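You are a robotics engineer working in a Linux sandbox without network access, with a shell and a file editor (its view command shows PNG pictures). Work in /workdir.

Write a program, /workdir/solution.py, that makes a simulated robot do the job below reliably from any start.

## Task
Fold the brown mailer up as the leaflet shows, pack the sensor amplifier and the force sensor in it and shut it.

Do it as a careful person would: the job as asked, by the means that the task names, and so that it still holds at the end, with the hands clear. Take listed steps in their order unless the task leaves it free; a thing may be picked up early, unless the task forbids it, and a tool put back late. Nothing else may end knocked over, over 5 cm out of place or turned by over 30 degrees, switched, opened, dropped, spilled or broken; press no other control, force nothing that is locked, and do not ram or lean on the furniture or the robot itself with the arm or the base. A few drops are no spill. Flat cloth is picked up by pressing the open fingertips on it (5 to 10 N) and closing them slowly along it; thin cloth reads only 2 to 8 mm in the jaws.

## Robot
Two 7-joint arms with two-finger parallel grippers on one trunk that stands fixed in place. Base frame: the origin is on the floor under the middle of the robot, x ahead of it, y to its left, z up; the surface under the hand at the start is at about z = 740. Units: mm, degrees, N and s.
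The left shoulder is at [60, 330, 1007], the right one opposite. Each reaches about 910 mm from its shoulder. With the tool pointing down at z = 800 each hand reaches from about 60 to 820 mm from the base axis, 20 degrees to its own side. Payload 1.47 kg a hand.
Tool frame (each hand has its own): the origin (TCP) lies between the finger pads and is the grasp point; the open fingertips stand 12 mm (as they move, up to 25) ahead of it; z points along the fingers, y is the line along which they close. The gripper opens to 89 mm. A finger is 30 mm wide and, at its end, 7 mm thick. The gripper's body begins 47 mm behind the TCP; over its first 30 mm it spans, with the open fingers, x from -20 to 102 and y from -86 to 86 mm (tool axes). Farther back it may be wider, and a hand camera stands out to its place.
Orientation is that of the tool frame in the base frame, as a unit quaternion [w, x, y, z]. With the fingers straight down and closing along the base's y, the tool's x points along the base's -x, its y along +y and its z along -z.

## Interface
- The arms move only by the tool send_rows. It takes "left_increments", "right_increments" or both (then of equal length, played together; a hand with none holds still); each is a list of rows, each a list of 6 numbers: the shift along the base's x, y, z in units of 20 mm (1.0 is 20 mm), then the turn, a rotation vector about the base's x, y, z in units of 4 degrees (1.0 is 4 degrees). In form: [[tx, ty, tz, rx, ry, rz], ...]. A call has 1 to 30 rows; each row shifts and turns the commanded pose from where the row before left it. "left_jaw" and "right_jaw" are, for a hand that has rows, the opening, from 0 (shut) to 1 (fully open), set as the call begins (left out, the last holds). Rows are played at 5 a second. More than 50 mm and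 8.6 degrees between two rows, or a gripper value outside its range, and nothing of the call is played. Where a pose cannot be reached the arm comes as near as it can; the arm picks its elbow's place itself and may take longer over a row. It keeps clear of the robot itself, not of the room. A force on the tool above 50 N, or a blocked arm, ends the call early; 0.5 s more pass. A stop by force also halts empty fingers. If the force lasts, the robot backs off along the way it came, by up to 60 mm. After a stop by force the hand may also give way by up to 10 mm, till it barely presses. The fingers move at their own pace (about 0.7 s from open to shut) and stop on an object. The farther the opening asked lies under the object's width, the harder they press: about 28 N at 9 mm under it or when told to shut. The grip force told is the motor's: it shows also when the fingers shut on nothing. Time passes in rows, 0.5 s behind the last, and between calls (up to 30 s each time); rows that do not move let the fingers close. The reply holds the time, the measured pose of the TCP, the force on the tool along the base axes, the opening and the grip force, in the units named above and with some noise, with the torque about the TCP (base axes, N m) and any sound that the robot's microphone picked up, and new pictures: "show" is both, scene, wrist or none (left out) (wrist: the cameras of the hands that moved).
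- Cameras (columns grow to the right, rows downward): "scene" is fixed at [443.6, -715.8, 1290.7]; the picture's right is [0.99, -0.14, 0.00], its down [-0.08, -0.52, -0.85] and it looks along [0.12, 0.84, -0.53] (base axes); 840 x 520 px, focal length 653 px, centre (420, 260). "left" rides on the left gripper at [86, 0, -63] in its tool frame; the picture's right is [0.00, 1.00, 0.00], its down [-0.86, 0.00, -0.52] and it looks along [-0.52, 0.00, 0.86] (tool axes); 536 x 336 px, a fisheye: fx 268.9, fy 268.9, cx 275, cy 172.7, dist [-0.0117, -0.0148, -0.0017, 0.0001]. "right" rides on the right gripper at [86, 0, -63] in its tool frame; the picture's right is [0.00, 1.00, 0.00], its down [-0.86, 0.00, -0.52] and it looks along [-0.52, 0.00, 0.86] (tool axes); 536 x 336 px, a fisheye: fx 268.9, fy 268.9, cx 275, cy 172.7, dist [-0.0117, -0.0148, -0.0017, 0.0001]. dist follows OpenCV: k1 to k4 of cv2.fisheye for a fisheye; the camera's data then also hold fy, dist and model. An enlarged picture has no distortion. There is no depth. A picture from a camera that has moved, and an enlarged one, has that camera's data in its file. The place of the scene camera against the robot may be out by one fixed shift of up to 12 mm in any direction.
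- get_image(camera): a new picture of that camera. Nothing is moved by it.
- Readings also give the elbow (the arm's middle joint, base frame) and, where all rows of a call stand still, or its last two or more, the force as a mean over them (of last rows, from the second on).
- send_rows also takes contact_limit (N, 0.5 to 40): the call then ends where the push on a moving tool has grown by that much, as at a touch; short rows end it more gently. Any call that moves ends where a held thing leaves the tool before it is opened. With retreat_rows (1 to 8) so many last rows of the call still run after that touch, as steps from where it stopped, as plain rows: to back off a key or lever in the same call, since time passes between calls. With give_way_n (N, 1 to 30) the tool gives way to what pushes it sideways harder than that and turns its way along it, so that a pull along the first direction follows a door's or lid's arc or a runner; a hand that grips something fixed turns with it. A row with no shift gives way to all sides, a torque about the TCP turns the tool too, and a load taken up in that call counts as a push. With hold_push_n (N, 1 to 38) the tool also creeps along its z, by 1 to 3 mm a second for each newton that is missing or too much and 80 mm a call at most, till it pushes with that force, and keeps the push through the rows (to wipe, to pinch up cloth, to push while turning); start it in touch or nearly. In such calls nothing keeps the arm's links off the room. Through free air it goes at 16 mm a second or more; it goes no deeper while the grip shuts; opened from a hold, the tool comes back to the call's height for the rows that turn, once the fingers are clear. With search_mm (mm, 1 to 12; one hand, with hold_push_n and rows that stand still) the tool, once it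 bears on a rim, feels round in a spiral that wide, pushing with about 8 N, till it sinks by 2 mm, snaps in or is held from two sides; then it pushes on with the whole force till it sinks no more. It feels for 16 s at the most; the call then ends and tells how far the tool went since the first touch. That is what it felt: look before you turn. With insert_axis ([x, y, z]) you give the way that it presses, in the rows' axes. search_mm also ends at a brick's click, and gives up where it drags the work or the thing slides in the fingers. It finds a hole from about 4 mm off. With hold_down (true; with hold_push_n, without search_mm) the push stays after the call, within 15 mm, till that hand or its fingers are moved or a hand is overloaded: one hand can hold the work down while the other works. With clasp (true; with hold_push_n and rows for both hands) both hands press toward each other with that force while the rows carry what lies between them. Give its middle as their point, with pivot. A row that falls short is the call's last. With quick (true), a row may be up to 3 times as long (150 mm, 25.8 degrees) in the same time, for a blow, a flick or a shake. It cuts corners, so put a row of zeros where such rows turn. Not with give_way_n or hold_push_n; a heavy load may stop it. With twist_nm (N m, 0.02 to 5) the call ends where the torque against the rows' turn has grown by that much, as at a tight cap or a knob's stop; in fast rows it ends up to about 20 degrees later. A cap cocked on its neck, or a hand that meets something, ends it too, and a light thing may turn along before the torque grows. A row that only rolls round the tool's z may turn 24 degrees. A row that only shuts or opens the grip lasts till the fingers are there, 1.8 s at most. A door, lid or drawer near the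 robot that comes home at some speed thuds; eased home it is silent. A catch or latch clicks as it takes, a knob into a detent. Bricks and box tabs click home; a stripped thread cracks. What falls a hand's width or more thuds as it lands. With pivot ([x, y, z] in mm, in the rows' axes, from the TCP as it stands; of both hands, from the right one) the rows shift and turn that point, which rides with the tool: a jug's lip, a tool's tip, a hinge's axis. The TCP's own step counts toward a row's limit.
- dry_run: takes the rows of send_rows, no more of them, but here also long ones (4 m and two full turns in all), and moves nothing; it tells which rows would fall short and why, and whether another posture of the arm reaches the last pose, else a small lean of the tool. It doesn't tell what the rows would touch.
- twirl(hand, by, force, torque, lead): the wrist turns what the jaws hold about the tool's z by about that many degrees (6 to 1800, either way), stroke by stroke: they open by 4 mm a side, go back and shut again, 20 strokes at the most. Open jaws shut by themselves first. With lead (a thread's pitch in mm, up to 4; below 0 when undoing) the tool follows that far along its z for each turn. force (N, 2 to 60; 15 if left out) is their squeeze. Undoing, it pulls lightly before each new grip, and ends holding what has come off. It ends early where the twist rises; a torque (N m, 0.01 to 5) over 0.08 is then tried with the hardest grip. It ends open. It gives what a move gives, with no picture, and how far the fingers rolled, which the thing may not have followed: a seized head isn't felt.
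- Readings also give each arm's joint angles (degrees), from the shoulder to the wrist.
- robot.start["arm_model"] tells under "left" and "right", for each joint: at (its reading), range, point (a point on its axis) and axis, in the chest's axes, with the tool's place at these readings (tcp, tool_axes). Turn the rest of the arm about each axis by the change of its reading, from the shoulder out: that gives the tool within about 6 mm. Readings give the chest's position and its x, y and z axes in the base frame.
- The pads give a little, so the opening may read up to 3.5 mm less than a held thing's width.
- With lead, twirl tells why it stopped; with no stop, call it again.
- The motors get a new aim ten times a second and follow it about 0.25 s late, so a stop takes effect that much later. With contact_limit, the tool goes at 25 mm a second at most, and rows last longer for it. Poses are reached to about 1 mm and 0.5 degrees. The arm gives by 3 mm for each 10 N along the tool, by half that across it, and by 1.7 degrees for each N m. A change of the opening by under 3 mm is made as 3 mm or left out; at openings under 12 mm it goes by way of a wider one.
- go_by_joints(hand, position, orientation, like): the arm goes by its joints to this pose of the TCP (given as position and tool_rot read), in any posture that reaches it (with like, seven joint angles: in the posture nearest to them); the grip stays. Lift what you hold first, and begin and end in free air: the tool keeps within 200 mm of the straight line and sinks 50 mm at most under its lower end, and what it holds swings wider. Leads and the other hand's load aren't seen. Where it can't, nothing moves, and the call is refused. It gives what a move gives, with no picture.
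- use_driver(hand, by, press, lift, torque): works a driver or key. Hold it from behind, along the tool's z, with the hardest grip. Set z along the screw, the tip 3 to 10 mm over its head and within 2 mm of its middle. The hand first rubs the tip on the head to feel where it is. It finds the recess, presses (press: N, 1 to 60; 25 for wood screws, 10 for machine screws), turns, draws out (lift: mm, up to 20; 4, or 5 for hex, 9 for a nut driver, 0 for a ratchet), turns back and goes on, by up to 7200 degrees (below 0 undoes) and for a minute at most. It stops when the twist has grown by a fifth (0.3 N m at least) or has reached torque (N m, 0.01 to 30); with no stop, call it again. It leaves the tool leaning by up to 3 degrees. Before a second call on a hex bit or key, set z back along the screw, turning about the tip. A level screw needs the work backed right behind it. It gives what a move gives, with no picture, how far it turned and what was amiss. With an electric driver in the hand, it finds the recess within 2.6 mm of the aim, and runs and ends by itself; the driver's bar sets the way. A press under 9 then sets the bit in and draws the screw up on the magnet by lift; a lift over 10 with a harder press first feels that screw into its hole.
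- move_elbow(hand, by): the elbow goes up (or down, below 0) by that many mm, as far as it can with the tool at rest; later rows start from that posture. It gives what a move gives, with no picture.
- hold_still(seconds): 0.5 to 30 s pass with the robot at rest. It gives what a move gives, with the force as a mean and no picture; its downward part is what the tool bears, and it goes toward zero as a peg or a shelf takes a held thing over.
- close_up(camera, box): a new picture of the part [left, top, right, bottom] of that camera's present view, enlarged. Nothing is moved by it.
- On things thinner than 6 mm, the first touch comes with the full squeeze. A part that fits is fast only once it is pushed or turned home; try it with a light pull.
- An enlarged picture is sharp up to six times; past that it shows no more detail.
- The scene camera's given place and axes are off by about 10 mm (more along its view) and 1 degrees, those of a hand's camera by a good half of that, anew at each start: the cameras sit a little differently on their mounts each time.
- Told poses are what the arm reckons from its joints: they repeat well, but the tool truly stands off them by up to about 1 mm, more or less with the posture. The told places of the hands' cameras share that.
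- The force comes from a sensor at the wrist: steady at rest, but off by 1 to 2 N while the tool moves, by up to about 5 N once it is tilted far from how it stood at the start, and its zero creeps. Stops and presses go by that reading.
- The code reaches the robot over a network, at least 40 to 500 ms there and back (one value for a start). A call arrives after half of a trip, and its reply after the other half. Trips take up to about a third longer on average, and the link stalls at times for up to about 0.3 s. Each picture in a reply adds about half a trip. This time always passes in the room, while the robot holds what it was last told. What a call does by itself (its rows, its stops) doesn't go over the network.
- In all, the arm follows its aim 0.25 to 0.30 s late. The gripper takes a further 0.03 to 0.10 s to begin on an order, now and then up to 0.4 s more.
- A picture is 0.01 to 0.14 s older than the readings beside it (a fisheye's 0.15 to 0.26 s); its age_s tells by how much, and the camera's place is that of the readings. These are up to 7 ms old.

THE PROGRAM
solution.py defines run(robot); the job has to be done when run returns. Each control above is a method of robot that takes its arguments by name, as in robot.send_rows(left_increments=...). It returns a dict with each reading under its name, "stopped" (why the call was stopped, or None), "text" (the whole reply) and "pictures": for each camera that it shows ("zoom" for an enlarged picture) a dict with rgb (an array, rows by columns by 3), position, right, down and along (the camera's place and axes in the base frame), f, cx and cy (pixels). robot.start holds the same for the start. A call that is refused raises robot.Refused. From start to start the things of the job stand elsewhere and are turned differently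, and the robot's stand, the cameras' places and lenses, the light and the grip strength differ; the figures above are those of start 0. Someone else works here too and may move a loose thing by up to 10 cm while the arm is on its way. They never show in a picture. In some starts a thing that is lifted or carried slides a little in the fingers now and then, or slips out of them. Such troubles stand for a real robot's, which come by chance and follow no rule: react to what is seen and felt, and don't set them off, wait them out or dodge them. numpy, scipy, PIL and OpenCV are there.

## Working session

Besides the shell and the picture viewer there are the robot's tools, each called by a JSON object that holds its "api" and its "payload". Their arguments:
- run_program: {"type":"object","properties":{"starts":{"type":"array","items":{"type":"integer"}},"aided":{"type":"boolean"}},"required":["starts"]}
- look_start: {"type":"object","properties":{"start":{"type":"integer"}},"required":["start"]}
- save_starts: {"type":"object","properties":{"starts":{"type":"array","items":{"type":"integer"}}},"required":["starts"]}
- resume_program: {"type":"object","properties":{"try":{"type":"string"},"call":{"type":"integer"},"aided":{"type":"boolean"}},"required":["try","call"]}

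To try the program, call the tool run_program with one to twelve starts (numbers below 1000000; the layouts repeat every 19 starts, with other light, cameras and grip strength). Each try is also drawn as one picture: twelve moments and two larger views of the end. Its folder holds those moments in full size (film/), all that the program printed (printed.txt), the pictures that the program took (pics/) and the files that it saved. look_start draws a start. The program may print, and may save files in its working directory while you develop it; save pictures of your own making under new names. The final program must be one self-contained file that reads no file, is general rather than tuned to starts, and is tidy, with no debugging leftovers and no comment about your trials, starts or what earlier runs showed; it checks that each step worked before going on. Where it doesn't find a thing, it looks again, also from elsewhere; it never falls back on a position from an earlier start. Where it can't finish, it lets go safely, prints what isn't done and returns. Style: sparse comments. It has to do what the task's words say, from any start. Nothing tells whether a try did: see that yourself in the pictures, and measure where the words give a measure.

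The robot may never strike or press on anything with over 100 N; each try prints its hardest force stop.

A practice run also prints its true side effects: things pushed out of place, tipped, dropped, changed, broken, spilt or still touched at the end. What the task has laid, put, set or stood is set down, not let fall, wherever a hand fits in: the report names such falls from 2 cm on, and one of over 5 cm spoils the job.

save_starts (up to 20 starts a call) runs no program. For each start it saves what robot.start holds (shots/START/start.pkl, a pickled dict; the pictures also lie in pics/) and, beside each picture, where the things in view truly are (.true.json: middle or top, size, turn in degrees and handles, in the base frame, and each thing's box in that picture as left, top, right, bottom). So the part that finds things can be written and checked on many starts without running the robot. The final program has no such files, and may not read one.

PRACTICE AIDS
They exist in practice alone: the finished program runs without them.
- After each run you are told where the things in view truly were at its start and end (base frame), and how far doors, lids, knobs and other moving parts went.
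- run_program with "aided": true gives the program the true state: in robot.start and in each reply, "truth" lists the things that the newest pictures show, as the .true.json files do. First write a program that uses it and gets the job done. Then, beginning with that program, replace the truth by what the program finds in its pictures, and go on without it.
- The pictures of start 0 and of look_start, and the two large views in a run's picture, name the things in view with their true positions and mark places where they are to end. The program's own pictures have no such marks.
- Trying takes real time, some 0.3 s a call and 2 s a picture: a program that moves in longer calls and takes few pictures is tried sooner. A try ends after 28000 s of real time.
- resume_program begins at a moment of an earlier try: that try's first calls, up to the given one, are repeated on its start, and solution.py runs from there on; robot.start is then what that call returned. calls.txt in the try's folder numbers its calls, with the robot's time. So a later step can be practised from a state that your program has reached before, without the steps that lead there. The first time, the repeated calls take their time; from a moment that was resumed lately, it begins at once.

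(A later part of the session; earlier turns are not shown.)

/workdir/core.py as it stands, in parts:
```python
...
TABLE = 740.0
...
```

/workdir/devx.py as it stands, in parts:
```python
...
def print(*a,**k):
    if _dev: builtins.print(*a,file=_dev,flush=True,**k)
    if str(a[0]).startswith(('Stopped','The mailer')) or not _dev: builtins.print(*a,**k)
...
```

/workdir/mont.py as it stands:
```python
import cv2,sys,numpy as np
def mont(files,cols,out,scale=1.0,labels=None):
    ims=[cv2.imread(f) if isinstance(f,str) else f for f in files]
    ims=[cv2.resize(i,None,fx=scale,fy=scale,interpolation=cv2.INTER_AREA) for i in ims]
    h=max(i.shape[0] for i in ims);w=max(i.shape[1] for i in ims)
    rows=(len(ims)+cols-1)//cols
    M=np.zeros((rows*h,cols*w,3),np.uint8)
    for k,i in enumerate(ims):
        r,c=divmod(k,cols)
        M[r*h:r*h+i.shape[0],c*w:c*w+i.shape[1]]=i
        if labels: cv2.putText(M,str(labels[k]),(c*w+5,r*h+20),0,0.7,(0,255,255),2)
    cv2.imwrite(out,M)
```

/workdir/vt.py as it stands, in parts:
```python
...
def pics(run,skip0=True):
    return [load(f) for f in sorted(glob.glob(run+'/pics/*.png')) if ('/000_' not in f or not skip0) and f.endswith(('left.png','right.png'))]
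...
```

```bash
cd /workdir && cat > t23.py <<'E'
import sys
from vt import *
for d in sorted(glob.glob('runs/%s_start*'%sys.argv[1])):
    out=[]
    for p in pics(d):
        y=np.array(p['right']);a=np.array(p['along']);dn=np.array(p['down'])
        x=-0.856*dn-0.517*a;z=-0.517*dn+0.856*a
        tcp=p['position']-86*x+63*z;h=tcp[2]-TABLE
        if h<105 and z[2]<-0.75: out.append('%s%s(%d,%d)h%d'%(p['name'][:3],p['hand'][0],tcp[0],tcp[1],h))
    print(d[-3:],' '.join(out))
E
python3 t23.py 083
```

```text
152 021l(545,88)h97 022r(545,-193)h96 029r(610,-271)h104 035r(610,-272)h30 039r(635,-290)h61 066l(542,79)h96 067r(543,-201)h97 097l(481,102)h97 098r(481,-178)h96 105l(640,225)h104 110l(638,226)h31 115l(419,332)h60 140l(480,103)h96 141r(481,-178)h96 349l(422,329)h104 354l(421,332)h32 375r(633,-290)h104 381r(633,-291)h30
153 021l(512,36)h96 022r(512,-240)h96 030l(622,64)h104 041l(624,63)h104 053l(688,95)h32 058l(658,163)h61 086l(511,40)h95 087r(512,-236)h97 118l(484,93)h97 119r(484,-184)h96 323l(657,163)h104 328l(660,161)h32 349r(671,-333)h103 355r(673,-334)h31
154 021l(544,59)h96 022r(545,-222)h96 055l(535,85)h96 056r(536,-196)h96 089l(496,83)h95 090r(497,-197)h96 102l(713,265)h33 107l(520,321)h62 116r(644,-110)h103 122r(647,-109)h31 127r(675,-215)h61 152l(496,83)h95 153r(497,-197)h96 359l(514,323)h31 386r(674,-216)h30
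155 022l(529,145)h96 023r(524,-134)h91 056l(488,57)h96 057r(484,-221)h91 267l(720,131)h104 272l(720,133)h32 293r(723,-203)h99 299r(723,-202)h26 322r(474,-301)h100 327r(473,-298)h27 334r(467,-82)h102
156 021l(504,30)h96 022r(506,-250)h97 055l(486,59)h96 056r(488,-221)h96 064r(559,-239)h103 070r(560,-239)h30 075r(635,-269)h60 101l(486,59)h96 102r(488,-221)h96 133l(496,80)h96 134r(497,-201)h96 146l(549,246)h31 151l(423,321)h61 175l(496,80)h96 176r(497,-201)h97 381l(422,321)h32 402r(632,-269)h104 407r(634,-271)h31
157 020l(518,175)h96 021r(515,-106)h96 028r(585,-187)h104 034r(585,-189)h31 039r(634,-216)h61 065l(515,178)h96 066r(513,-102)h96 098l(482,90)h96 099r(480,-191)h96 302l(678,225)h104 307l(678,228)h32 328r(633,-218)h104 334r(634,-216)h31
158 021l(502,51)h96 022r(501,-226)h96 055l(497,84)h96 056r(495,-193)h96 064l(559,201)h104 070l(561,204)h32 075l(428,318)h62 101l(496,84)h97 102r(495,-194)h96 307l(428,318)h104 320l(418,232)h104 326l(419,231)h31 347r(731,-209)h103 352r(732,-206)h31
159 021l(468,11)h95 022r(469,-271)h97 029r(658,-288)h104 035r(661,-290)h31 039r(680,-310)h60 067l(464,11)h97 068r(466,-270)h97 100l(492,68)h96 101r(494,-212)h97 108l(639,142)h104 113l(639,142)h32 140l(491,68)h96 141r(493,-212)h96 147l(580,181)h103 153l(580,183)h32 157l(403,321)h61 182l(487,68)h96 183r(489,-212)h96 382l(404,319)h104 388l(402,320)h32 409r(678,-308)h104 414r(680,-311)h30
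160 021l(463,51)h96 022r(461,-229)h97 035l(500,166)h32 040l(410,320)h62 068l(458,47)h95 069r(458,-234)h97 101l(494,90)h97 102r(492,-190)h96 109r(611,-255)h104 115r(611,-256)h31 119r(634,-251)h60 144l(495,90)h95 145r(493,-190)h96 351l(409,320)h32 372r(635,-252)h104 378r(635,-253)h31
161 023l(545,11)h96 024r(544,-271)h96 032l(714,45)h104 038l(714,47)h32 043l(705,75)h62 072l(545,10)h96 073r(545,-270)h97 104l(520,11)h96 105r(519,-270)h96 135l(488,73)h95 136r(487,-208)h97 166l(497,72)h97 167r(496,-209)h96 174r(680,-138)h104 179r(680,-137)h31 184r(679,-226)h60 208l(497,71)h96 209r(497,-209)h97 406l(705,75)h104 411l(705,78)h31 432r(681,-225)h104 437r(678,-226)h31
162 022l(545,81)h96 023r(543,-197)h97 031l(685,151)h104 037l(685,152)h32 042l(434,318)h61 053r(671,-197)h103 059r(672,-194)h30 064r(673,-265)h60 093l(545,77)h96 094r(544,-201)h96 125l(486,101)h96 126r(484,-177)h96 133l(437,319)h104 139l(437,320)h31 143l(435,333)h61 168l(486,100)h96 169r(483,-178)h96 369l(434,333)h104 374l(433,334)h31 395r(668,-265)h103 404r(671,-265)h104 409r(725,-191)h103 414r(725,-191)h30
163 020l(520,69)h96 021r(520,-208)h96 035l(606,185)h31 040l(428,319)h61 050r(616,-271)h103 061r(618,-274)h103 066r(694,-245)h104 072r(695,-245)h31 076r(649,-264)h60 103l(516,77)h95 104r(516,-201)h96 315l(425,317)h31 336r(648,-263)h103 342r(651,-264)h30
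```

{"api": "run_program", "payload": {"starts": [164,165,166,167,168,169,170,171,172,173,174,175]}}

```text
start 164: the program ran to its end; ended at 746 s after 423 calls; force stops 0; side effects: none; picture: runs/084_start164/film.png
truly, at the start (base frame, mm): brown mailer middle [432.0, -19.0, 741.0], turned -77.0 degrees; sensor amplifier middle [646.0, 254.0, 748.0], turned 34.0 degrees; brown mailer inside top [436.0, -18.0, 742.0], turned -77.0 degrees; force sensor middle [668.0, -140.0, 749.0], turned -80.0 degrees; brown mailer right inner wall middle [471.0, -186.0, 741.0], turned to -0.0 degrees (shut 90.0, open 0.0); brown mailer right wall top middle [464.0, -156.0, 741.0], turned to -0.0 degrees (shut 90.0, open 0.0); holder base middle [528.0, 650.0, 806.0], turned -90.0 degrees; brown mailer right back ear middle [525.0, -98.0, 741.0], turned to 0.0 degrees (shut 90.0, open 0.0); red bridge middle [478.0, 480.0, 745.0], turned -75.0 degrees; brown mailer right outer wall middle [457.0, -126.0, 741.0], turned to -0.0 degrees (shut 90.0, open 0.0); brown mailer right lid wing middle [599.0, -76.0, 741.0], turned to 0.0 degrees (shut 90.0, open 0.0); drive cover middle [548.0, -479.0, 749.0], turned -115.0 degrees; brown mailer right front ear middle [383.0, -131.0, 741.0], turned to -0.0 degrees (shut 90.0, open 0.0); end cap middle [573.0, 505.0, 747.0], turned -90.0 degrees; brown mailer back wall middle [505.0, -2.0, 741.0], turned to -0.0 degrees (shut 90.0, open 0.0); end cap middle [573.0, 450.0, 747.0], turned -90.0 degrees
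truly, at the end (base frame, mm): brown mailer inside top [471.0, -55.0, 742.0], turned -89.0 degrees; brown mailer right wall top middle [469.0, -134.0, 799.0], turned to 87.2 degrees (shut 90.0, open 0.0); brown mailer right lid wing middle [469.0, -128.0, 775.0], turned to 89.4 degrees (shut 90.0, open 0.0); brown mailer right outer wall middle [469.0, -136.0, 770.0], turned to 89.5 degrees (shut 90.0, open 0.0); brown mailer right inner wall middle [469.0, -131.0, 771.0], turned to 92.1 degrees (shut 90.0, open 0.0); brown mailer lid middle [467.0, -55.0, 797.0], turned to 91.5 degrees (shut 90.0, open 0.0); brown mailer front wall middle [421.0, -56.0, 769.0], turned to 89.2 degrees (shut 90.0, open 0.0); brown mailer tuck flap middle [423.0, -56.0, 769.0], turned to 88.1 degrees (shut 90.0, open 0.0); brown mailer left wall top middle [466.0, 24.0, 799.0], turned to 94.2 degrees (shut 90.0, open 0.0); brown mailer back wall middle [513.0, -54.0, 770.0], turned to 91.2 degrees (shut 90.0, open 0.0); red bridge middle [478.0, 480.0, 745.0], turned -75.0 degrees; brown mailer left outer wall middle [466.0, 26.0, 770.0], turned to 89.6 degrees (shut 90.0, open 0.0); end cap middle [573.0, 450.0, 747.0], turned -90.0 degrees; brown mailer left lid wing middle [467.0, 18.0, 775.0], turned to 89.0 degrees (shut 90.0, open 0.0); brown mailer left inner wall middle [466.0, 21.0, 770.0], turned to 85.1 degrees (shut 90.0, open 0.0); drive cover middle [548.0, -479.0, 749.0], turned -115.0 degrees
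truly, parts that move: brown mailer right inner wall turns from 90 (shut) to 0 (open) degrees: -0 at the start, -0 to 106.5 on the way, 92.1 at the end; brown mailer right wall top turns from 90 (shut) to 0 (open) degrees: -0 at the start, -0 to 88.7 on the way, 87.2 at the end; brown mailer right back ear turns from 90 (shut) to 0 (open) degrees: 0 at the start, 0 to 144.2 on the way, 89.4 at the end; brown mailer right outer wall turns from 90 (shut) to 0 (open) degrees: -0 at the start, -2.6 to 90.5 on the way, 89.5 at the end; brown mailer right lid wing turns from 90 (shut) to 0 (open) degrees: 0 at the start, -0.5 to 153.6 on the way, 89.4 at the end; brown mailer right front ear turns from 90 (shut) to 0 (open) degrees: -0 at the start, -4.4 to 142.6 on the way, 89.4 at the end; brown mailer back wall turns from 90 (shut) to 0 (open) degrees: -0 at the start, -0 to 91.3 on the way, 91.2 at the end; brown mailer front wall turns from 90 (shut) to 0 (open) degrees: 0 at the start, -34.9 to 141.6 on the way, 89.2 at the end
The mailer is folded, packed and shut.

start 165: the program ran to its end; ended at 869 s after 463 calls; force stops 0; side effects: none; picture: runs/084_start165/film.png
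truly, at the start (base frame, mm): brown mailer middle [543.0, -50.0, 741.0], turned -55.0 degrees; sensor amplifier middle [538.0, 203.0, 748.0], turned -30.0 degrees; brown mailer inside top [547.0, -48.0, 742.0], turned -55.0 degrees; force sensor middle [700.0, -214.0, 750.0], turned -178.0 degrees; brown mailer left inner wall middle [445.0, 90.0, 741.0], turned to -0.0 degrees (shut 90.0, open 0.0); brown mailer left back ear middle [547.0, 72.0, 741.0], turned to 0.0 degrees (shut 90.0, open 0.0); brown mailer left lid wing middle [612.0, 112.0, 741.0], turned to 0.0 degrees (shut 90.0, open 0.0); brown mailer left wall top middle [462.0, 65.0, 741.0], turned to -0.0 degrees (shut 90.0, open 0.0); brown mailer left outer wall middle [480.0, 40.0, 741.0], turned to -0.0 degrees (shut 90.0, open 0.0); red bridge middle [528.0, 380.0, 745.0], turned -75.0 degrees; end cap middle [623.0, 350.0, 747.0], turned -90.0 degrees; brown mailer right front ear middle [540.0, -173.0, 741.0], turned to -0.0 degrees (shut 90.0, open 0.0); brown mailer front wall middle [482.0, -93.0, 741.0], turned to -0.0 degrees (shut 90.0, open 0.0); brown mailer left front ear middle [427.0, -12.0, 741.0], turned to -0.0 degrees (shut 90.0, open 0.0); brown mailer lid middle [665.0, 35.0, 741.0], turned to -0.0 degrees (shut 90.0, open 0.0); brown mailer back wall middle [605.0, -7.0, 741.0], turned to 0.0 degrees (shut 90.0, open 0.0)
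truly, at the end (base frame, mm): brown mailer inside top [470.0, -55.0, 742.0], turned -92.0 degrees; brown mailer right wall top middle [463.0, -134.0, 799.0], turned to 88.1 degrees (shut 90.0, open 0.0); brown mailer right lid wing middle [463.0, -128.0, 775.0], turned to 89.0 degrees (shut 90.0, open 0.0); brown mailer right outer wall middle [463.0, -136.0, 770.0], turned to 89.5 degrees (shut 90.0, open 0.0); brown mailer right inner wall middle [463.0, -131.0, 771.0], turned to 91.2 degrees (shut 90.0, open 0.0); red bridge middle [528.0, 380.0, 745.0], turned -75.0 degrees; brown mailer lid middle [465.0, -55.0, 797.0], turned to 91.5 degrees (shut 90.0, open 0.0); brown mailer front wall middle [419.0, -54.0, 769.0], turned to 89.2 degrees (shut 90.0, open 0.0); brown mailer tuck flap middle [421.0, -54.0, 769.0], turned to 88.1 degrees (shut 90.0, open 0.0); brown mailer left wall top middle [469.0, 23.0, 799.0], turned to 94.1 degrees (shut 90.0, open 0.0); brown mailer back wall middle [511.0, -57.0, 770.0], turned to 91.2 degrees (shut 90.0, open 0.0); end cap middle [623.0, 350.0, 747.0], turned -90.0 degrees; brown mailer left outer wall middle [469.0, 26.0, 770.0], turned to 89.6 degrees (shut 90.0, open 0.0); brown mailer left lid wing middle [469.0, 17.0, 775.0], turned to 89.0 degrees (shut 90.0, open 0.0); end cap middle [623.0, 405.0, 747.0], turned -90.0 degrees; brown mailer left inner wall middle [468.0, 20.0, 770.0], turned to 85.2 degrees (shut 90.0, open 0.0)
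truly, parts that move: brown mailer left inner wall turns from 90 (shut) to 0 (open) degrees: -0 at the start, -0 to 106.5 on the way, 85.2 at the end; brown mailer left back ear turns from 90 (shut) to 0 (open) degrees: 0 at the start, -1.5 to 144.3 on the way, 89.4 at the end; brown mailer left lid wing turns from 90 (shut) to 0 (open) degrees: 0 at the start, -0.3 to 149.5 on the way, 89 at the end; brown mailer left wall top turns from 90 (shut) to 0 (open) degrees: -0 at the start, -0 to 103.8 on the way, 94.1 at the end; brown mailer left outer wall turns from 90 (shut) to 0 (open) degrees: -0 at the start, -2.8 to 90.4 on the way, 89.6 at the end; brown mailer right front ear turns from 90 (shut) to 0 (open) degrees: -0 at the start, -4.4 to 140.2 on the way, 89.4 at the end; brown mailer front wall turns from 90 (shut) to 0 (open) degrees: -0 at the start, -34.8 to 141.6 on the way, 89.2 at the end; brown mailer left front ear turns from 90 (shut) to 0 (open) degrees: -0 at the start, -4.5 to 142.1 on the way, 89.4 at the end
The mailer is folded, packed and shut.

start 166: the program ran to its end; ended at 827 s after 386 calls; force stops 0; side effects: none; picture: runs/084_start166/film.png
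truly, at the start (base frame, mm): brown mailer middle [519.0, 22.0, 741.0], turned -115.0 degrees; sensor amplifier middle [659.0, 177.0, 750.0], turned -135.0 degrees; brown mailer inside top [522.0, 20.0, 742.0], turned -115.0 degrees; force sensor middle [761.0, -186.0, 749.0], turned 150.0 degrees; brown mailer left inner wall middle [591.0, 178.0, 741.0], turned to -0.0 degrees (shut 90.0, open 0.0); brown mailer left wall top middle [578.0, 150.0, 741.0], turned to -0.0 degrees (shut 90.0, open 0.0); brown mailer left outer wall middle [565.0, 122.0, 741.0], turned to -0.0 degrees (shut 90.0, open 0.0); brown mailer left front ear middle [493.0, 141.0, 741.0], turned to -0.0 degrees (shut 90.0, open 0.0); brown mailer left back ear middle [626.0, 80.0, 741.0], turned to 0.0 degrees (shut 90.0, open 0.0); brown mailer front wall middle [451.0, 53.0, 741.0], turned to -0.0 degrees (shut 90.0, open 0.0); end cap middle [673.0, 350.0, 747.0], turned -90.0 degrees; red bridge middle [578.0, 380.0, 745.0], turned -75.0 degrees; brown mailer left lid wing middle [693.0, 44.0, 741.0], turned to 0.0 degrees (shut 90.0, open 0.0); brown mailer back wall middle [587.0, -10.0, 741.0], turned to 0.0 degrees (shut 90.0, open 0.0); lobed disc middle [593.0, -694.0, 745.0], turned -70.0 degrees; brass cam middle [582.0, -777.0, 751.0], turned -117.0 degrees
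truly, at the end (base frame, mm): brown mailer inside top [469.0, -57.0, 742.0], turned -91.0 degrees; brown mailer right wall top middle [464.0, -135.0, 799.0], turned to 95.5 degrees (shut 90.0, open 0.0); brown mailer right lid wing middle [464.0, -129.0, 775.0], turned to 89.0 degrees (shut 90.0, open 0.0); brown mailer right outer wall middle [463.0, -137.0, 770.0], turned to 89.6 degrees (shut 90.0, open 0.0); brown mailer right inner wall middle [464.0, -132.0, 770.0], turned to 83.7 degrees (shut 90.0, open 0.0); brown mailer lid middle [465.0, -56.0, 797.0], turned to 91.5 degrees (shut 90.0, open 0.0); brown mailer front wall middle [418.0, -56.0, 769.0], turned to 89.2 degrees (shut 90.0, open 0.0); brown mailer tuck flap middle [420.0, -56.0, 769.0], turned to 88.1 degrees (shut 90.0, open 0.0); brown mailer left wall top middle [466.0, 22.0, 799.0], turned to 94.1 degrees (shut 90.0, open 0.0); brown mailer back wall middle [510.0, -57.0, 770.0], turned to 91.2 degrees (shut 90.0, open 0.0); brown mailer left outer wall middle [466.0, 25.0, 770.0], turned to 89.6 degrees (shut 90.0, open 0.0); brown mailer left lid wing middle [466.0, 16.0, 775.0], turned to 89.0 degrees (shut 90.0, open 0.0); drive cover middle [648.0, -579.0, 749.0], turned -115.0 degrees
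truly, parts that move: brown mailer left inner wall turns from 90 (shut) to 0 (open) degrees: -0 at the start, -0 to 106.4 on the way, 85.2 at the end; brown mailer left wall top turns from 90 (shut) to 0 (open) degrees: -0 at the start, -0 to 102 on the way, 94.1 at the end; brown mailer left outer wall turns from 90 (shut) to 0 (open) degrees: -0 at the start, -2.6 to 90.4 on the way, 89.6 at the end; brown mailer left front ear turns from 90 (shut) to 0 (open) degrees: -0 at the start, -5 to 141.1 on the way, 89.4 at the end; brown mailer left back ear turns from 90 (shut) to 0 (open) degrees: 0 at the start, -1.4 to 142 on the way, 89.4 at the end; brown mailer front wall turns from 90 (shut) to 0 (open) degrees: -0 at the start, -35 to 142.1 on the way, 89.2 at the end; brown mailer left lid wing turns from 90 (shut) to 0 (open) degrees: 0 at the start, -0.3 to 150.2 on the way, 89 at the end; brown mailer back wall turns from 90 (shut) to 0 (open) degrees: 0 at the start, 0 to 91.3 on the way, 91.2 at the end
The mailer is folded, packed and shut.

start 167: the program ran to its end; ended at 910 s after 419 calls; force stops 0; side effects: none; picture: runs/084_start167/film.png
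truly, at the start (base frame, mm): brown mailer middle [475.0, 71.0, 741.0], turned -112.0 degrees; sensor amplifier middle [699.0, 256.0, 748.0], turned -108.0 degrees; brown mailer inside top [479.0, 70.0, 742.0], turned -112.0 degrees; force sensor middle [594.0, -208.0, 749.0], turned -155.0 degrees; red bridge middle [528.0, 380.0, 745.0], turned -75.0 degrees; end cap middle [623.0, 350.0, 747.0], turned -90.0 degrees; end cap middle [623.0, 405.0, 747.0], turned -90.0 degrees; brown mailer left inner wall middle [538.0, 231.0, 741.0], turned to -0.0 degrees (shut 90.0, open 0.0); brown mailer left wall top middle [527.0, 202.0, 741.0], turned to -0.0 degrees (shut 90.0, open 0.0); brown mailer left outer wall middle [515.0, 173.0, 741.0], turned to -0.0 degrees (shut 90.0, open 0.0); holder base middle [578.0, 550.0, 806.0], turned -90.0 degrees; brown mailer left front ear middle [443.0, 189.0, 741.0], turned to -0.0 degrees (shut 90.0, open 0.0); lobed disc middle [543.0, -694.0, 745.0], turned -70.0 degrees; brown mailer left back ear middle [579.0, 135.0, 741.0], turned to 0.0 degrees (shut 90.0, open 0.0); brass cam middle [532.0, -777.0, 751.0], turned -117.0 degrees; drive cover middle [598.0, -579.0, 749.0], turned -115.0 degrees
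truly, at the end (base frame, mm): brown mailer inside top [468.0, -56.0, 742.0], turned -92.0 degrees; brown mailer right wall top middle [462.0, -134.0, 799.0], turned to 88.6 degrees (shut 90.0, open 0.0); brown mailer right lid wing middle [463.0, -128.0, 775.0], turned to 90.1 degrees (shut 90.0, open 0.0); brown mailer right outer wall middle [462.0, -136.0, 770.0], turned to 89.5 degrees (shut 90.0, open 0.0); brown mailer right inner wall middle [462.0, -131.0, 771.0], turned to 90.7 degrees (shut 90.0, open 0.0); red bridge middle [528.0, 380.0, 745.0], turned -75.0 degrees; brown mailer lid middle [464.0, -55.0, 797.0], turned to 91.5 degrees (shut 90.0, open 0.0); brown mailer front wall middle [418.0, -54.0, 769.0], turned to 89.2 degrees (shut 90.0, open 0.0); brown mailer tuck flap middle [420.0, -54.0, 769.0], turned to 88.1 degrees (shut 90.0, open 0.0); brown mailer left wall top middle [466.0, 23.0, 799.0], turned to 94.7 degrees (shut 90.0, open 0.0); brown mailer back wall middle [510.0, -57.0, 770.0], turned to 91.2 degrees (shut 90.0, open 0.0); end cap middle [623.0, 350.0, 747.0], turned -90.0 degrees; brown mailer left outer wall middle [467.0, 26.0, 770.0], turned to 89.6 degrees (shut 90.0, open 0.0); brown mailer left lid wing middle [467.0, 17.0, 775.0], turned to 89.2 degrees (shut 90.0, open 0.0); end cap middle [623.0, 405.0, 747.0], turned -90.0 degrees; brown mailer left inner wall middle [466.0, 20.0, 770.0], turned to 84.5 degrees (shut 90.0, open 0.0)
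truly, parts that move: brown mailer left inner wall turns from 90 (shut) to 0 (open) degrees: -0 at the start, -0 to 105.3 on the way, 84.5 at the end; brown mailer left wall top turns from 90 (shut) to 0 (open) degrees: -0 at the start, -0 to 103.5 on the way, 94.7 at the end; brown mailer left outer wall turns from 90 (shut) to 0 (open) degrees: -0 at the start, -2.8 to 90.4 on the way, 89.6 at the end; brown mailer left front ear turns from 90 (shut) to 0 (open) degrees: -0 at the start, -5.3 to 144.7 on the way, 89.4 at the end; brown mailer left back ear turns from 90 (shut) to 0 (open) degrees: 0 at the start, -0.6 to 141.9 on the way, 89.4 at the end; brown mailer front wall turns from 90 (shut) to 0 (open) degrees: 0 at the start, -33 to 142.5 on the way, 89.2 at the end; brown mailer right inner wall turns from 90 (shut) to 0 (open) degrees: -0 at the start, -0 to 106.3 on the way, 90.7 at the end; brown mailer right wall top turns from 90 (shut) to 0 (open) degrees: -0 at the start, -0 to 89 on the way, 88.6 at the end
The mailer is folded, packed and shut.

start 168: the program ran to its end; ended at 767 s after 430 calls; force stops 0; side effects: none; picture: runs/084_start168/film.png
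truly, at the start (base frame, mm): brown mailer middle [488.0, -111.0, 741.0], turned -111.0 degrees; sensor amplifier middle [635.0, 189.0, 748.0], turned -123.0 degrees; brown mailer inside top [492.0, -112.0, 742.0], turned -111.0 degrees; force sensor middle [664.0, -219.0, 751.0], turned -12.0 degrees; brown mailer left front ear middle [456.0, 7.0, 741.0], turned to -0.0 degrees (shut 90.0, open 0.0); brown mailer left inner wall middle [551.0, 49.0, 741.0], turned to -0.0 degrees (shut 90.0, open 0.0); brown mailer right inner wall middle [426.0, -271.0, 741.0], turned to -0.0 degrees (shut 90.0, open 0.0); brown mailer left wall top middle [540.0, 21.0, 741.0], turned to -0.0 degrees (shut 90.0, open 0.0); brown mailer right wall top middle [437.0, -242.0, 741.0], turned to -0.0 degrees (shut 90.0, open 0.0); brown mailer left outer wall middle [528.0, -8.0, 741.0], turned to -0.0 degrees (shut 90.0, open 0.0); brown mailer right outer wall middle [448.0, -213.0, 741.0], turned to 0.0 degrees (shut 90.0, open 0.0); brown mailer right front ear middle [384.0, -176.0, 741.0], turned to 0.0 degrees (shut 90.0, open 0.0); brown mailer right back ear middle [521.0, -229.0, 741.0], turned to 0.0 degrees (shut 90.0, open 0.0); brown mailer front wall middle [419.0, -84.0, 741.0], turned to -0.0 degrees (shut 90.0, open 0.0); brown mailer left back ear middle [592.0, -46.0, 741.0], turned to 0.0 degrees (shut 90.0, open 0.0); brown mailer right lid wing middle [593.0, -253.0, 741.0], turned to 0.0 degrees (shut 90.0, open 0.0)
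truly, at the end (base frame, mm): brown mailer inside top [472.0, -57.0, 742.0], turned -91.0 degrees; brown mailer right wall top middle [466.0, -135.0, 799.0], turned to 88.5 degrees (shut 90.0, open 0.0); brown mailer right lid wing middle [467.0, -129.0, 775.0], turned to 89.0 degrees (shut 90.0, open 0.0); brown mailer right outer wall middle [466.0, -138.0, 770.0], turned to 89.5 degrees (shut 90.0, open 0.0); brown mailer right inner wall middle [466.0, -132.0, 771.0], turned to 90.7 degrees (shut 90.0, open 0.0); red bridge middle [528.0, 380.0, 745.0], turned -75.0 degrees; brown mailer lid middle [467.0, -57.0, 797.0], turned to 91.4 degrees (shut 90.0, open 0.0); brown mailer front wall middle [421.0, -56.0, 769.0], turned to 89.1 degrees (shut 90.0, open 0.0); brown mailer tuck flap middle [423.0, -56.0, 769.0], turned to 88.1 degrees (shut 90.0, open 0.0); brown mailer left wall top middle [469.0, 22.0, 799.0], turned to 93.9 degrees (shut 90.0, open 0.0); brown mailer back wall middle [513.0, -57.0, 770.0], turned to 91.3 degrees (shut 90.0, open 0.0); end cap middle [623.0, 350.0, 747.0], turned -90.0 degrees; brown mailer left outer wall middle [469.0, 24.0, 770.0], turned to 89.6 degrees (shut 90.0, open 0.0); brown mailer left lid wing middle [469.0, 16.0, 775.0], turned to 89.0 degrees (shut 90.0, open 0.0); end cap middle [623.0, 405.0, 747.0], turned -90.0 degrees; holder base middle [578.0, 550.0, 806.0], turned -90.0 degrees
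truly, parts that move: brown mailer left front ear turns from 90 (shut) to 0 (open) degrees: -0 at the start, -5.4 to 143.2 on the way, 89.4 at the end; brown mailer left inner wall turns from 90 (shut) to 0 (open) degrees: -0 at the start, -0 to 105.2 on the way, 85.3 at the end; brown mailer right inner wall turns from 90 (shut) to 0 (open) degrees: -0 at the start, -0 to 107.1 on the way, 90.7 at the end; brown mailer left wall top turns from 90 (shut) to 0 (open) degrees: -0 at the start, -0 to 103.6 on the way, 93.9 at the end; brown mailer right wall top turns from 90 (shut) to 0 (open) degrees: -0 at the start, -0 to 89.3 on the way, 88.5 at the end; brown mailer left outer wall turns from 90 (shut) to 0 (open) degrees: -0 at the start, -3.1 to 90.4 on the way, 89.6 at the end; brown mailer right outer wall turns from 90 (shut) to 0 (open) degrees: 0 at the start, -3.3 to 90.4 on the way, 89.5 at the end; brown mailer right front ear turns from 90 (shut) to 0 (open) degrees: 0 at the start, -5.4 to 141.4 on the way, 89.4 at the end
The mailer is folded, packed and shut.

start 169: the program ran to its end; ended at 798 s after 424 calls; force stops 0; side effects: none; picture: runs/084_start169/film.png
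truly, at the start (base frame, mm): brown mailer middle [517.0, 63.0, 741.0], turned -96.0 degrees; sensor amplifier middle [739.0, 337.0, 748.0], turned -39.0 degrees; brown mailer inside top [521.0, 63.0, 742.0], turned -96.0 degrees; force sensor middle [666.0, -116.0, 749.0], turned 62.0 degrees; brown mailer right inner wall middle [500.0, -108.0, 741.0], turned to -0.0 degrees (shut 90.0, open 0.0); brown mailer right wall top middle [503.0, -78.0, 741.0], turned to -0.0 degrees (shut 90.0, open 0.0); brown mailer right front ear middle [435.0, -28.0, 741.0], turned to -0.0 degrees (shut 90.0, open 0.0); brown mailer right outer wall middle [506.0, -46.0, 741.0], turned to -0.0 degrees (shut 90.0, open 0.0); brown mailer left inner wall middle [534.0, 234.0, 741.0], turned to -0.0 degrees (shut 90.0, open 0.0); brown mailer left front ear middle [454.0, 168.0, 741.0], turned to -0.0 degrees (shut 90.0, open 0.0); brown mailer left wall top middle [531.0, 204.0, 741.0], turned to -0.0 degrees (shut 90.0, open 0.0); brown mailer left outer wall middle [528.0, 173.0, 741.0], turned to -0.0 degrees (shut 90.0, open 0.0); brown mailer right back ear middle [580.0, -42.0, 741.0], turned to 0.0 degrees (shut 90.0, open 0.0); brown mailer front wall middle [443.0, 70.0, 741.0], turned to 0.0 degrees (shut 90.0, open 0.0); brown mailer left back ear middle [600.0, 154.0, 741.0], turned to 0.0 degrees (shut 90.0, open 0.0); brown mailer right lid wing middle [657.0, -45.0, 741.0], turned to 0.0 degrees (shut 90.0, open 0.0)
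truly, at the end (base frame, mm): brown mailer inside top [464.0, -57.0, 742.0], turned -91.0 degrees; brown mailer right wall top middle [459.0, -136.0, 799.0], turned to 87.0 degrees (shut 90.0, open 0.0); brown mailer right lid wing middle [460.0, -130.0, 775.0], turned to 89.5 degrees (shut 90.0, open 0.0); brown mailer right outer wall middle [459.0, -138.0, 770.0], turned to 89.5 degrees (shut 90.0, open 0.0); brown mailer right inner wall middle [459.0, -133.0, 771.0], turned to 92.3 degrees (shut 90.0, open 0.0); brown mailer lid middle [460.0, -57.0, 797.0], turned to 91.5 degrees (shut 90.0, open 0.0); brown mailer front wall middle [414.0, -57.0, 769.0], turned to 89.2 degrees (shut 90.0, open 0.0); brown mailer tuck flap middle [416.0, -57.0, 769.0], turned to 88.1 degrees (shut 90.0, open 0.0); brown mailer back wall middle [505.0, -58.0, 770.0], turned to 91.2 degrees (shut 90.0, open 0.0); brown mailer left wall top middle [461.0, 21.0, 799.0], turned to 94.1 degrees (shut 90.0, open 0.0); brown mailer left outer wall middle [461.0, 24.0, 770.0], turned to 89.6 degrees (shut 90.0, open 0.0); brown mailer left lid wing middle [461.0, 15.0, 775.0], turned to 89.0 degrees (shut 90.0, open 0.0); drive cover middle [648.0, -479.0, 749.0], turned -115.0 degrees; lobed disc middle [593.0, -594.0, 745.0], turned -70.0 degrees
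truly, parts that move: brown mailer right inner wall turns from 90 (shut) to 0 (open) degrees: -0 at the start, -0 to 107.2 on the way, 92.3 at the end; brown mailer right wall top turns from 90 (shut) to 0 (open) degrees: -0 at the start, -0 to 88.2 on the way, 87 at the end; brown mailer right front ear turns from 90 (shut) to 0 (open) degrees: -0 at the start, -6.3 to 145.2 on the way, 89.4 at the end; brown mailer right outer wall turns from 90 (shut) to 0 (open) degrees: -0 at the start, -3.2 to 90.5 on the way, 89.5 at the end; brown mailer left inner wall turns from 90 (shut) to 0 (open) degrees: -0 at the start, -0 to 106.1 on the way, 85.1 at the end; brown mailer left front ear turns from 90 (shut) to 0 (open) degrees: -0 at the start, -6.3 to 144.9 on the way, 89.4 at the end; brown mailer left wall top turns from 90 (shut) to 0 (open) degrees: -0 at the start, -0 to 103.7 on the way, 94.1 at the end; brown mailer left outer wall turns from 90 (shut) to 0 (open) degrees: -0 at the start, -3.1 to 90.5 on the way, 89.6 at the end
The mailer is folded, packed and shut.

start 170: the program ran to its end; ended at 774 s after 437 calls; force stops 0; side effects: none; picture: runs/084_start170/film.png
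truly, at the start (base frame, mm): brown mailer middle [481.0, -159.0, 741.0], turned -55.0 degrees; sensor amplifier middle [522.0, 115.0, 748.0], turned 167.0 degrees; brown mailer inside top [485.0, -157.0, 742.0], turned -55.0 degrees; force sensor middle [650.0, -327.0, 749.0], turned 60.0 degrees; brown mailer left lid wing middle [551.0, 3.0, 741.0], turned to 0.0 degrees (shut 90.0, open 0.0); brown mailer left back ear middle [486.0, -37.0, 741.0], turned to 0.0 degrees (shut 90.0, open 0.0); end cap middle [573.0, 250.0, 747.0], turned -90.0 degrees; brown mailer left inner wall middle [384.0, -18.0, 741.0], turned to -0.0 degrees (shut 90.0, open 0.0); red bridge middle [478.0, 280.0, 745.0], turned -75.0 degrees; brown mailer left wall top middle [401.0, -43.0, 741.0], turned to -0.0 degrees (shut 90.0, open 0.0); brown mailer lid middle [604.0, -75.0, 741.0], turned to -0.0 degrees (shut 90.0, open 0.0); brown mailer tuck flap middle [662.0, -34.0, 741.0], turned to -0.0 degrees (shut 90.0, open 0.0); brown mailer left outer wall middle [419.0, -69.0, 741.0], turned to -0.0 degrees (shut 90.0, open 0.0); end cap middle [573.0, 305.0, 747.0], turned -90.0 degrees; brown mailer back wall middle [543.0, -117.0, 741.0], turned to -0.0 degrees (shut 90.0, open 0.0); brown mailer right front ear middle [477.0, -282.0, 741.0], turned to -0.0 degrees (shut 90.0, open 0.0)
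truly, at the end (base frame, mm): brown mailer inside top [467.0, -115.0, 742.0], turned -89.0 degrees; brown mailer right wall top middle [465.0, -194.0, 799.0], turned to 87.8 degrees (shut 90.0, open 0.0); brown mailer right lid wing middle [465.0, -188.0, 775.0], turned to 89.0 degrees (shut 90.0, open 0.0); brown mailer right outer wall middle [465.0, -196.0, 770.0], turned to 89.5 degrees (shut 90.0, open 0.0); brown mailer right inner wall middle [464.0, -191.0, 771.0], turned to 91.5 degrees (shut 90.0, open 0.0); brown mailer lid middle [463.0, -115.0, 797.0], turned to 91.5 degrees (shut 90.0, open 0.0); red bridge middle [478.0, 280.0, 745.0], turned -75.0 degrees; brown mailer front wall middle [417.0, -115.0, 769.0], turned to 89.2 degrees (shut 90.0, open 0.0); brown mailer tuck flap middle [419.0, -115.0, 769.0], turned to 88.1 degrees (shut 90.0, open 0.0); brown mailer back wall middle [509.0, -114.0, 770.0], turned to 91.2 degrees (shut 90.0, open 0.0); brown mailer left wall top middle [462.0, -36.0, 799.0], turned to 93.6 degrees (shut 90.0, open 0.0); holder base middle [528.0, 450.0, 806.0], turned -90.0 degrees; brown mailer left lid wing middle [463.0, -42.0, 775.0], turned to 89.0 degrees (shut 90.0, open 0.0); brown mailer left inner wall middle [462.0, -39.0, 770.0], turned to 85.7 degrees (shut 90.0, open 0.0); brown mailer left front ear middle [436.0, -37.0, 768.0], turned to 89.4 degrees (shut 90.0, open 0.0); brown mailer left outer wall middle [462.0, -34.0, 770.0], turned to 89.5 degrees (shut 90.0, open 0.0)
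truly, parts that move: brown mailer left lid wing turns from 90 (shut) to 0 (open) degrees: 0 at the start, -0.2 to 150.9 on the way, 89 at the end; brown mailer left back ear turns from 90 (shut) to 0 (open) degrees: 0 at the start, -1 to 143.5 on the way, 89.4 at the end; brown mailer left inner wall turns from 90 (shut) to 0 (open) degrees: -0 at the start, -0 to 106.8 on the way, 85.7 at the end; brown mailer left wall top turns from 90 (shut) to 0 (open) degrees: -0 at the start, -0 to 102.6 on the way, 93.6 at the end; brown mailer lid turns from 90 (shut) to 0 (open) degrees: -0 at the start, -1.2 to 91.5 on the way, 91.5 at the end; brown mailer tuck flap turns from 90 (shut) to 0 (open) degrees: -0 at the start, -0 to 127 on the way, 88.1 at the end; brown mailer left outer wall turns from 90 (shut) to 0 (open) degrees: -0 at the start, -2.8 to 90.5 on the way, 89.5 at the end; brown mailer back wall turns from 90 (shut) to 0 (open) degrees: -0 at the start, -0 to 142.2 on the way, 91.2 at the end
The mailer is folded, packed and shut.

start 171: the program ran to its end; ended at 921 s after 442 calls; force stops 0; side effects: none; picture: runs/084_start171/film.png
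truly, at the start (base frame, mm): brown mailer middle [522.0, -78.0, 741.0], turned -71.0 degrees; sensor amplifier middle [643.0, 229.0, 748.0], turned -108.0 degrees; brown mailer inside top [526.0, -76.0, 742.0], turned -71.0 degrees; force sensor middle [613.0, -271.0, 750.0], turned 84.0 degrees; brown mailer right inner wall middle [579.0, -240.0, 741.0], turned to -0.0 degrees (shut 90.0, open 0.0); brown mailer right wall top middle [569.0, -211.0, 741.0], turned to -0.0 degrees (shut 90.0, open 0.0); brown mailer right outer wall middle [559.0, -181.0, 741.0], turned to -0.0 degrees (shut 90.0, open 0.0); brown mailer right front ear middle [486.0, -194.0, 741.0], turned to -0.0 degrees (shut 90.0, open 0.0); brown mailer right back ear middle [624.0, -146.0, 741.0], turned to 0.0 degrees (shut 90.0, open 0.0); brown mailer front wall middle [452.0, -102.0, 741.0], turned to -0.0 degrees (shut 90.0, open 0.0); brown mailer right lid wing middle [694.0, -117.0, 741.0], turned to 0.0 degrees (shut 90.0, open 0.0); brown mailer left inner wall middle [465.0, 85.0, 741.0], turned to -0.0 degrees (shut 90.0, open 0.0); brown mailer left wall top middle [476.0, 56.0, 741.0], turned to -0.0 degrees (shut 90.0, open 0.0); brown mailer back wall middle [593.0, -53.0, 741.0], turned to 0.0 degrees (shut 90.0, open 0.0); brown mailer left outer wall middle [486.0, 26.0, 741.0], turned to -0.0 degrees (shut 90.0, open 0.0); brown mailer left front ear middle [421.0, -9.0, 741.0], turned to -0.0 degrees (shut 90.0, open 0.0)
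truly, at the end (base frame, mm): brown mailer inside top [467.0, -80.0, 742.0], turned -88.0 degrees; brown mailer right wall top middle [466.0, -159.0, 799.0], turned to 88.4 degrees (shut 90.0, open 0.0); brown mailer right lid wing middle [466.0, -152.0, 775.0], turned to 90.8 degrees (shut 90.0, open 0.0); brown mailer right outer wall middle [466.0, -161.0, 770.0], turned to 89.5 degrees (shut 90.0, open 0.0); brown mailer right inner wall middle [466.0, -156.0, 771.0], turned to 90.9 degrees (shut 90.0, open 0.0); brown mailer lid middle [463.0, -80.0, 797.0], turned to 91.5 degrees (shut 90.0, open 0.0); brown mailer front wall middle [417.0, -82.0, 769.0], turned to 89.2 degrees (shut 90.0, open 0.0); brown mailer tuck flap middle [419.0, -81.0, 769.0], turned to 88.1 degrees (shut 90.0, open 0.0); brown mailer back wall middle [509.0, -78.0, 770.0], turned to 91.2 degrees (shut 90.0, open 0.0); end cap middle [623.0, 355.0, 747.0], turned -90.0 degrees; brown mailer left wall top middle [460.0, -1.0, 799.0], turned to 94.1 degrees (shut 90.0, open 0.0); brown mailer left lid wing middle [461.0, -7.0, 775.0], turned to 89.0 degrees (shut 90.0, open 0.0); brown mailer left inner wall middle [461.0, -4.0, 770.0], turned to 85.2 degrees (shut 90.0, open 0.0); brown mailer left outer wall middle [460.0, 1.0, 770.0], turned to 89.6 degrees (shut 90.0, open 0.0); brown mailer left front ear middle [434.0, -2.0, 768.0], turned to 89.4 degrees (shut 90.0, open 0.0)
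truly, parts that move: brown mailer right inner wall turns from 90 (shut) to 0 (open) degrees: -0 at the start, -0 to 106.9 on the way, 90.9 at the end; brown mailer right wall top turns from 90 (shut) to 0 (open) degrees: -0 at the start, -0 to 89.1 on the way, 88.4 at the end; brown mailer right outer wall turns from 90 (shut) to 0 (open) degrees: -0 at the start, -3.1 to 90.5 on the way, 89.5 at the end; brown mailer right front ear turns from 90 (shut) to 0 (open) degrees: -0 at the start, -5.5 to 145.9 on the way, 89.4 at the end; brown mailer right back ear turns from 90 (shut) to 0 (open) degrees: 0 at the start, 0 to 146.7 on the way, 89.4 at the end; brown mailer front wall turns from 90 (shut) to 0 (open) degrees: -0 at the start, -33.3 to 142.7 on the way, 89.2 at the end; brown mailer right lid wing turns from 90 (shut) to 0 (open) degrees: 0 at the start, -0.5 to 155.1 on the way, 90.8 at the end; brown mailer left inner wall turns from 90 (shut) to 0 (open) degrees: -0 at the start, -0 to 106.1 on the way, 85.2 at the end
The mailer is folded, packed and shut.

start 172: the program ran to its end; ended at 764 s after 407 calls; force stops 0; side effects: none; picture: runs/084_start172/film.png
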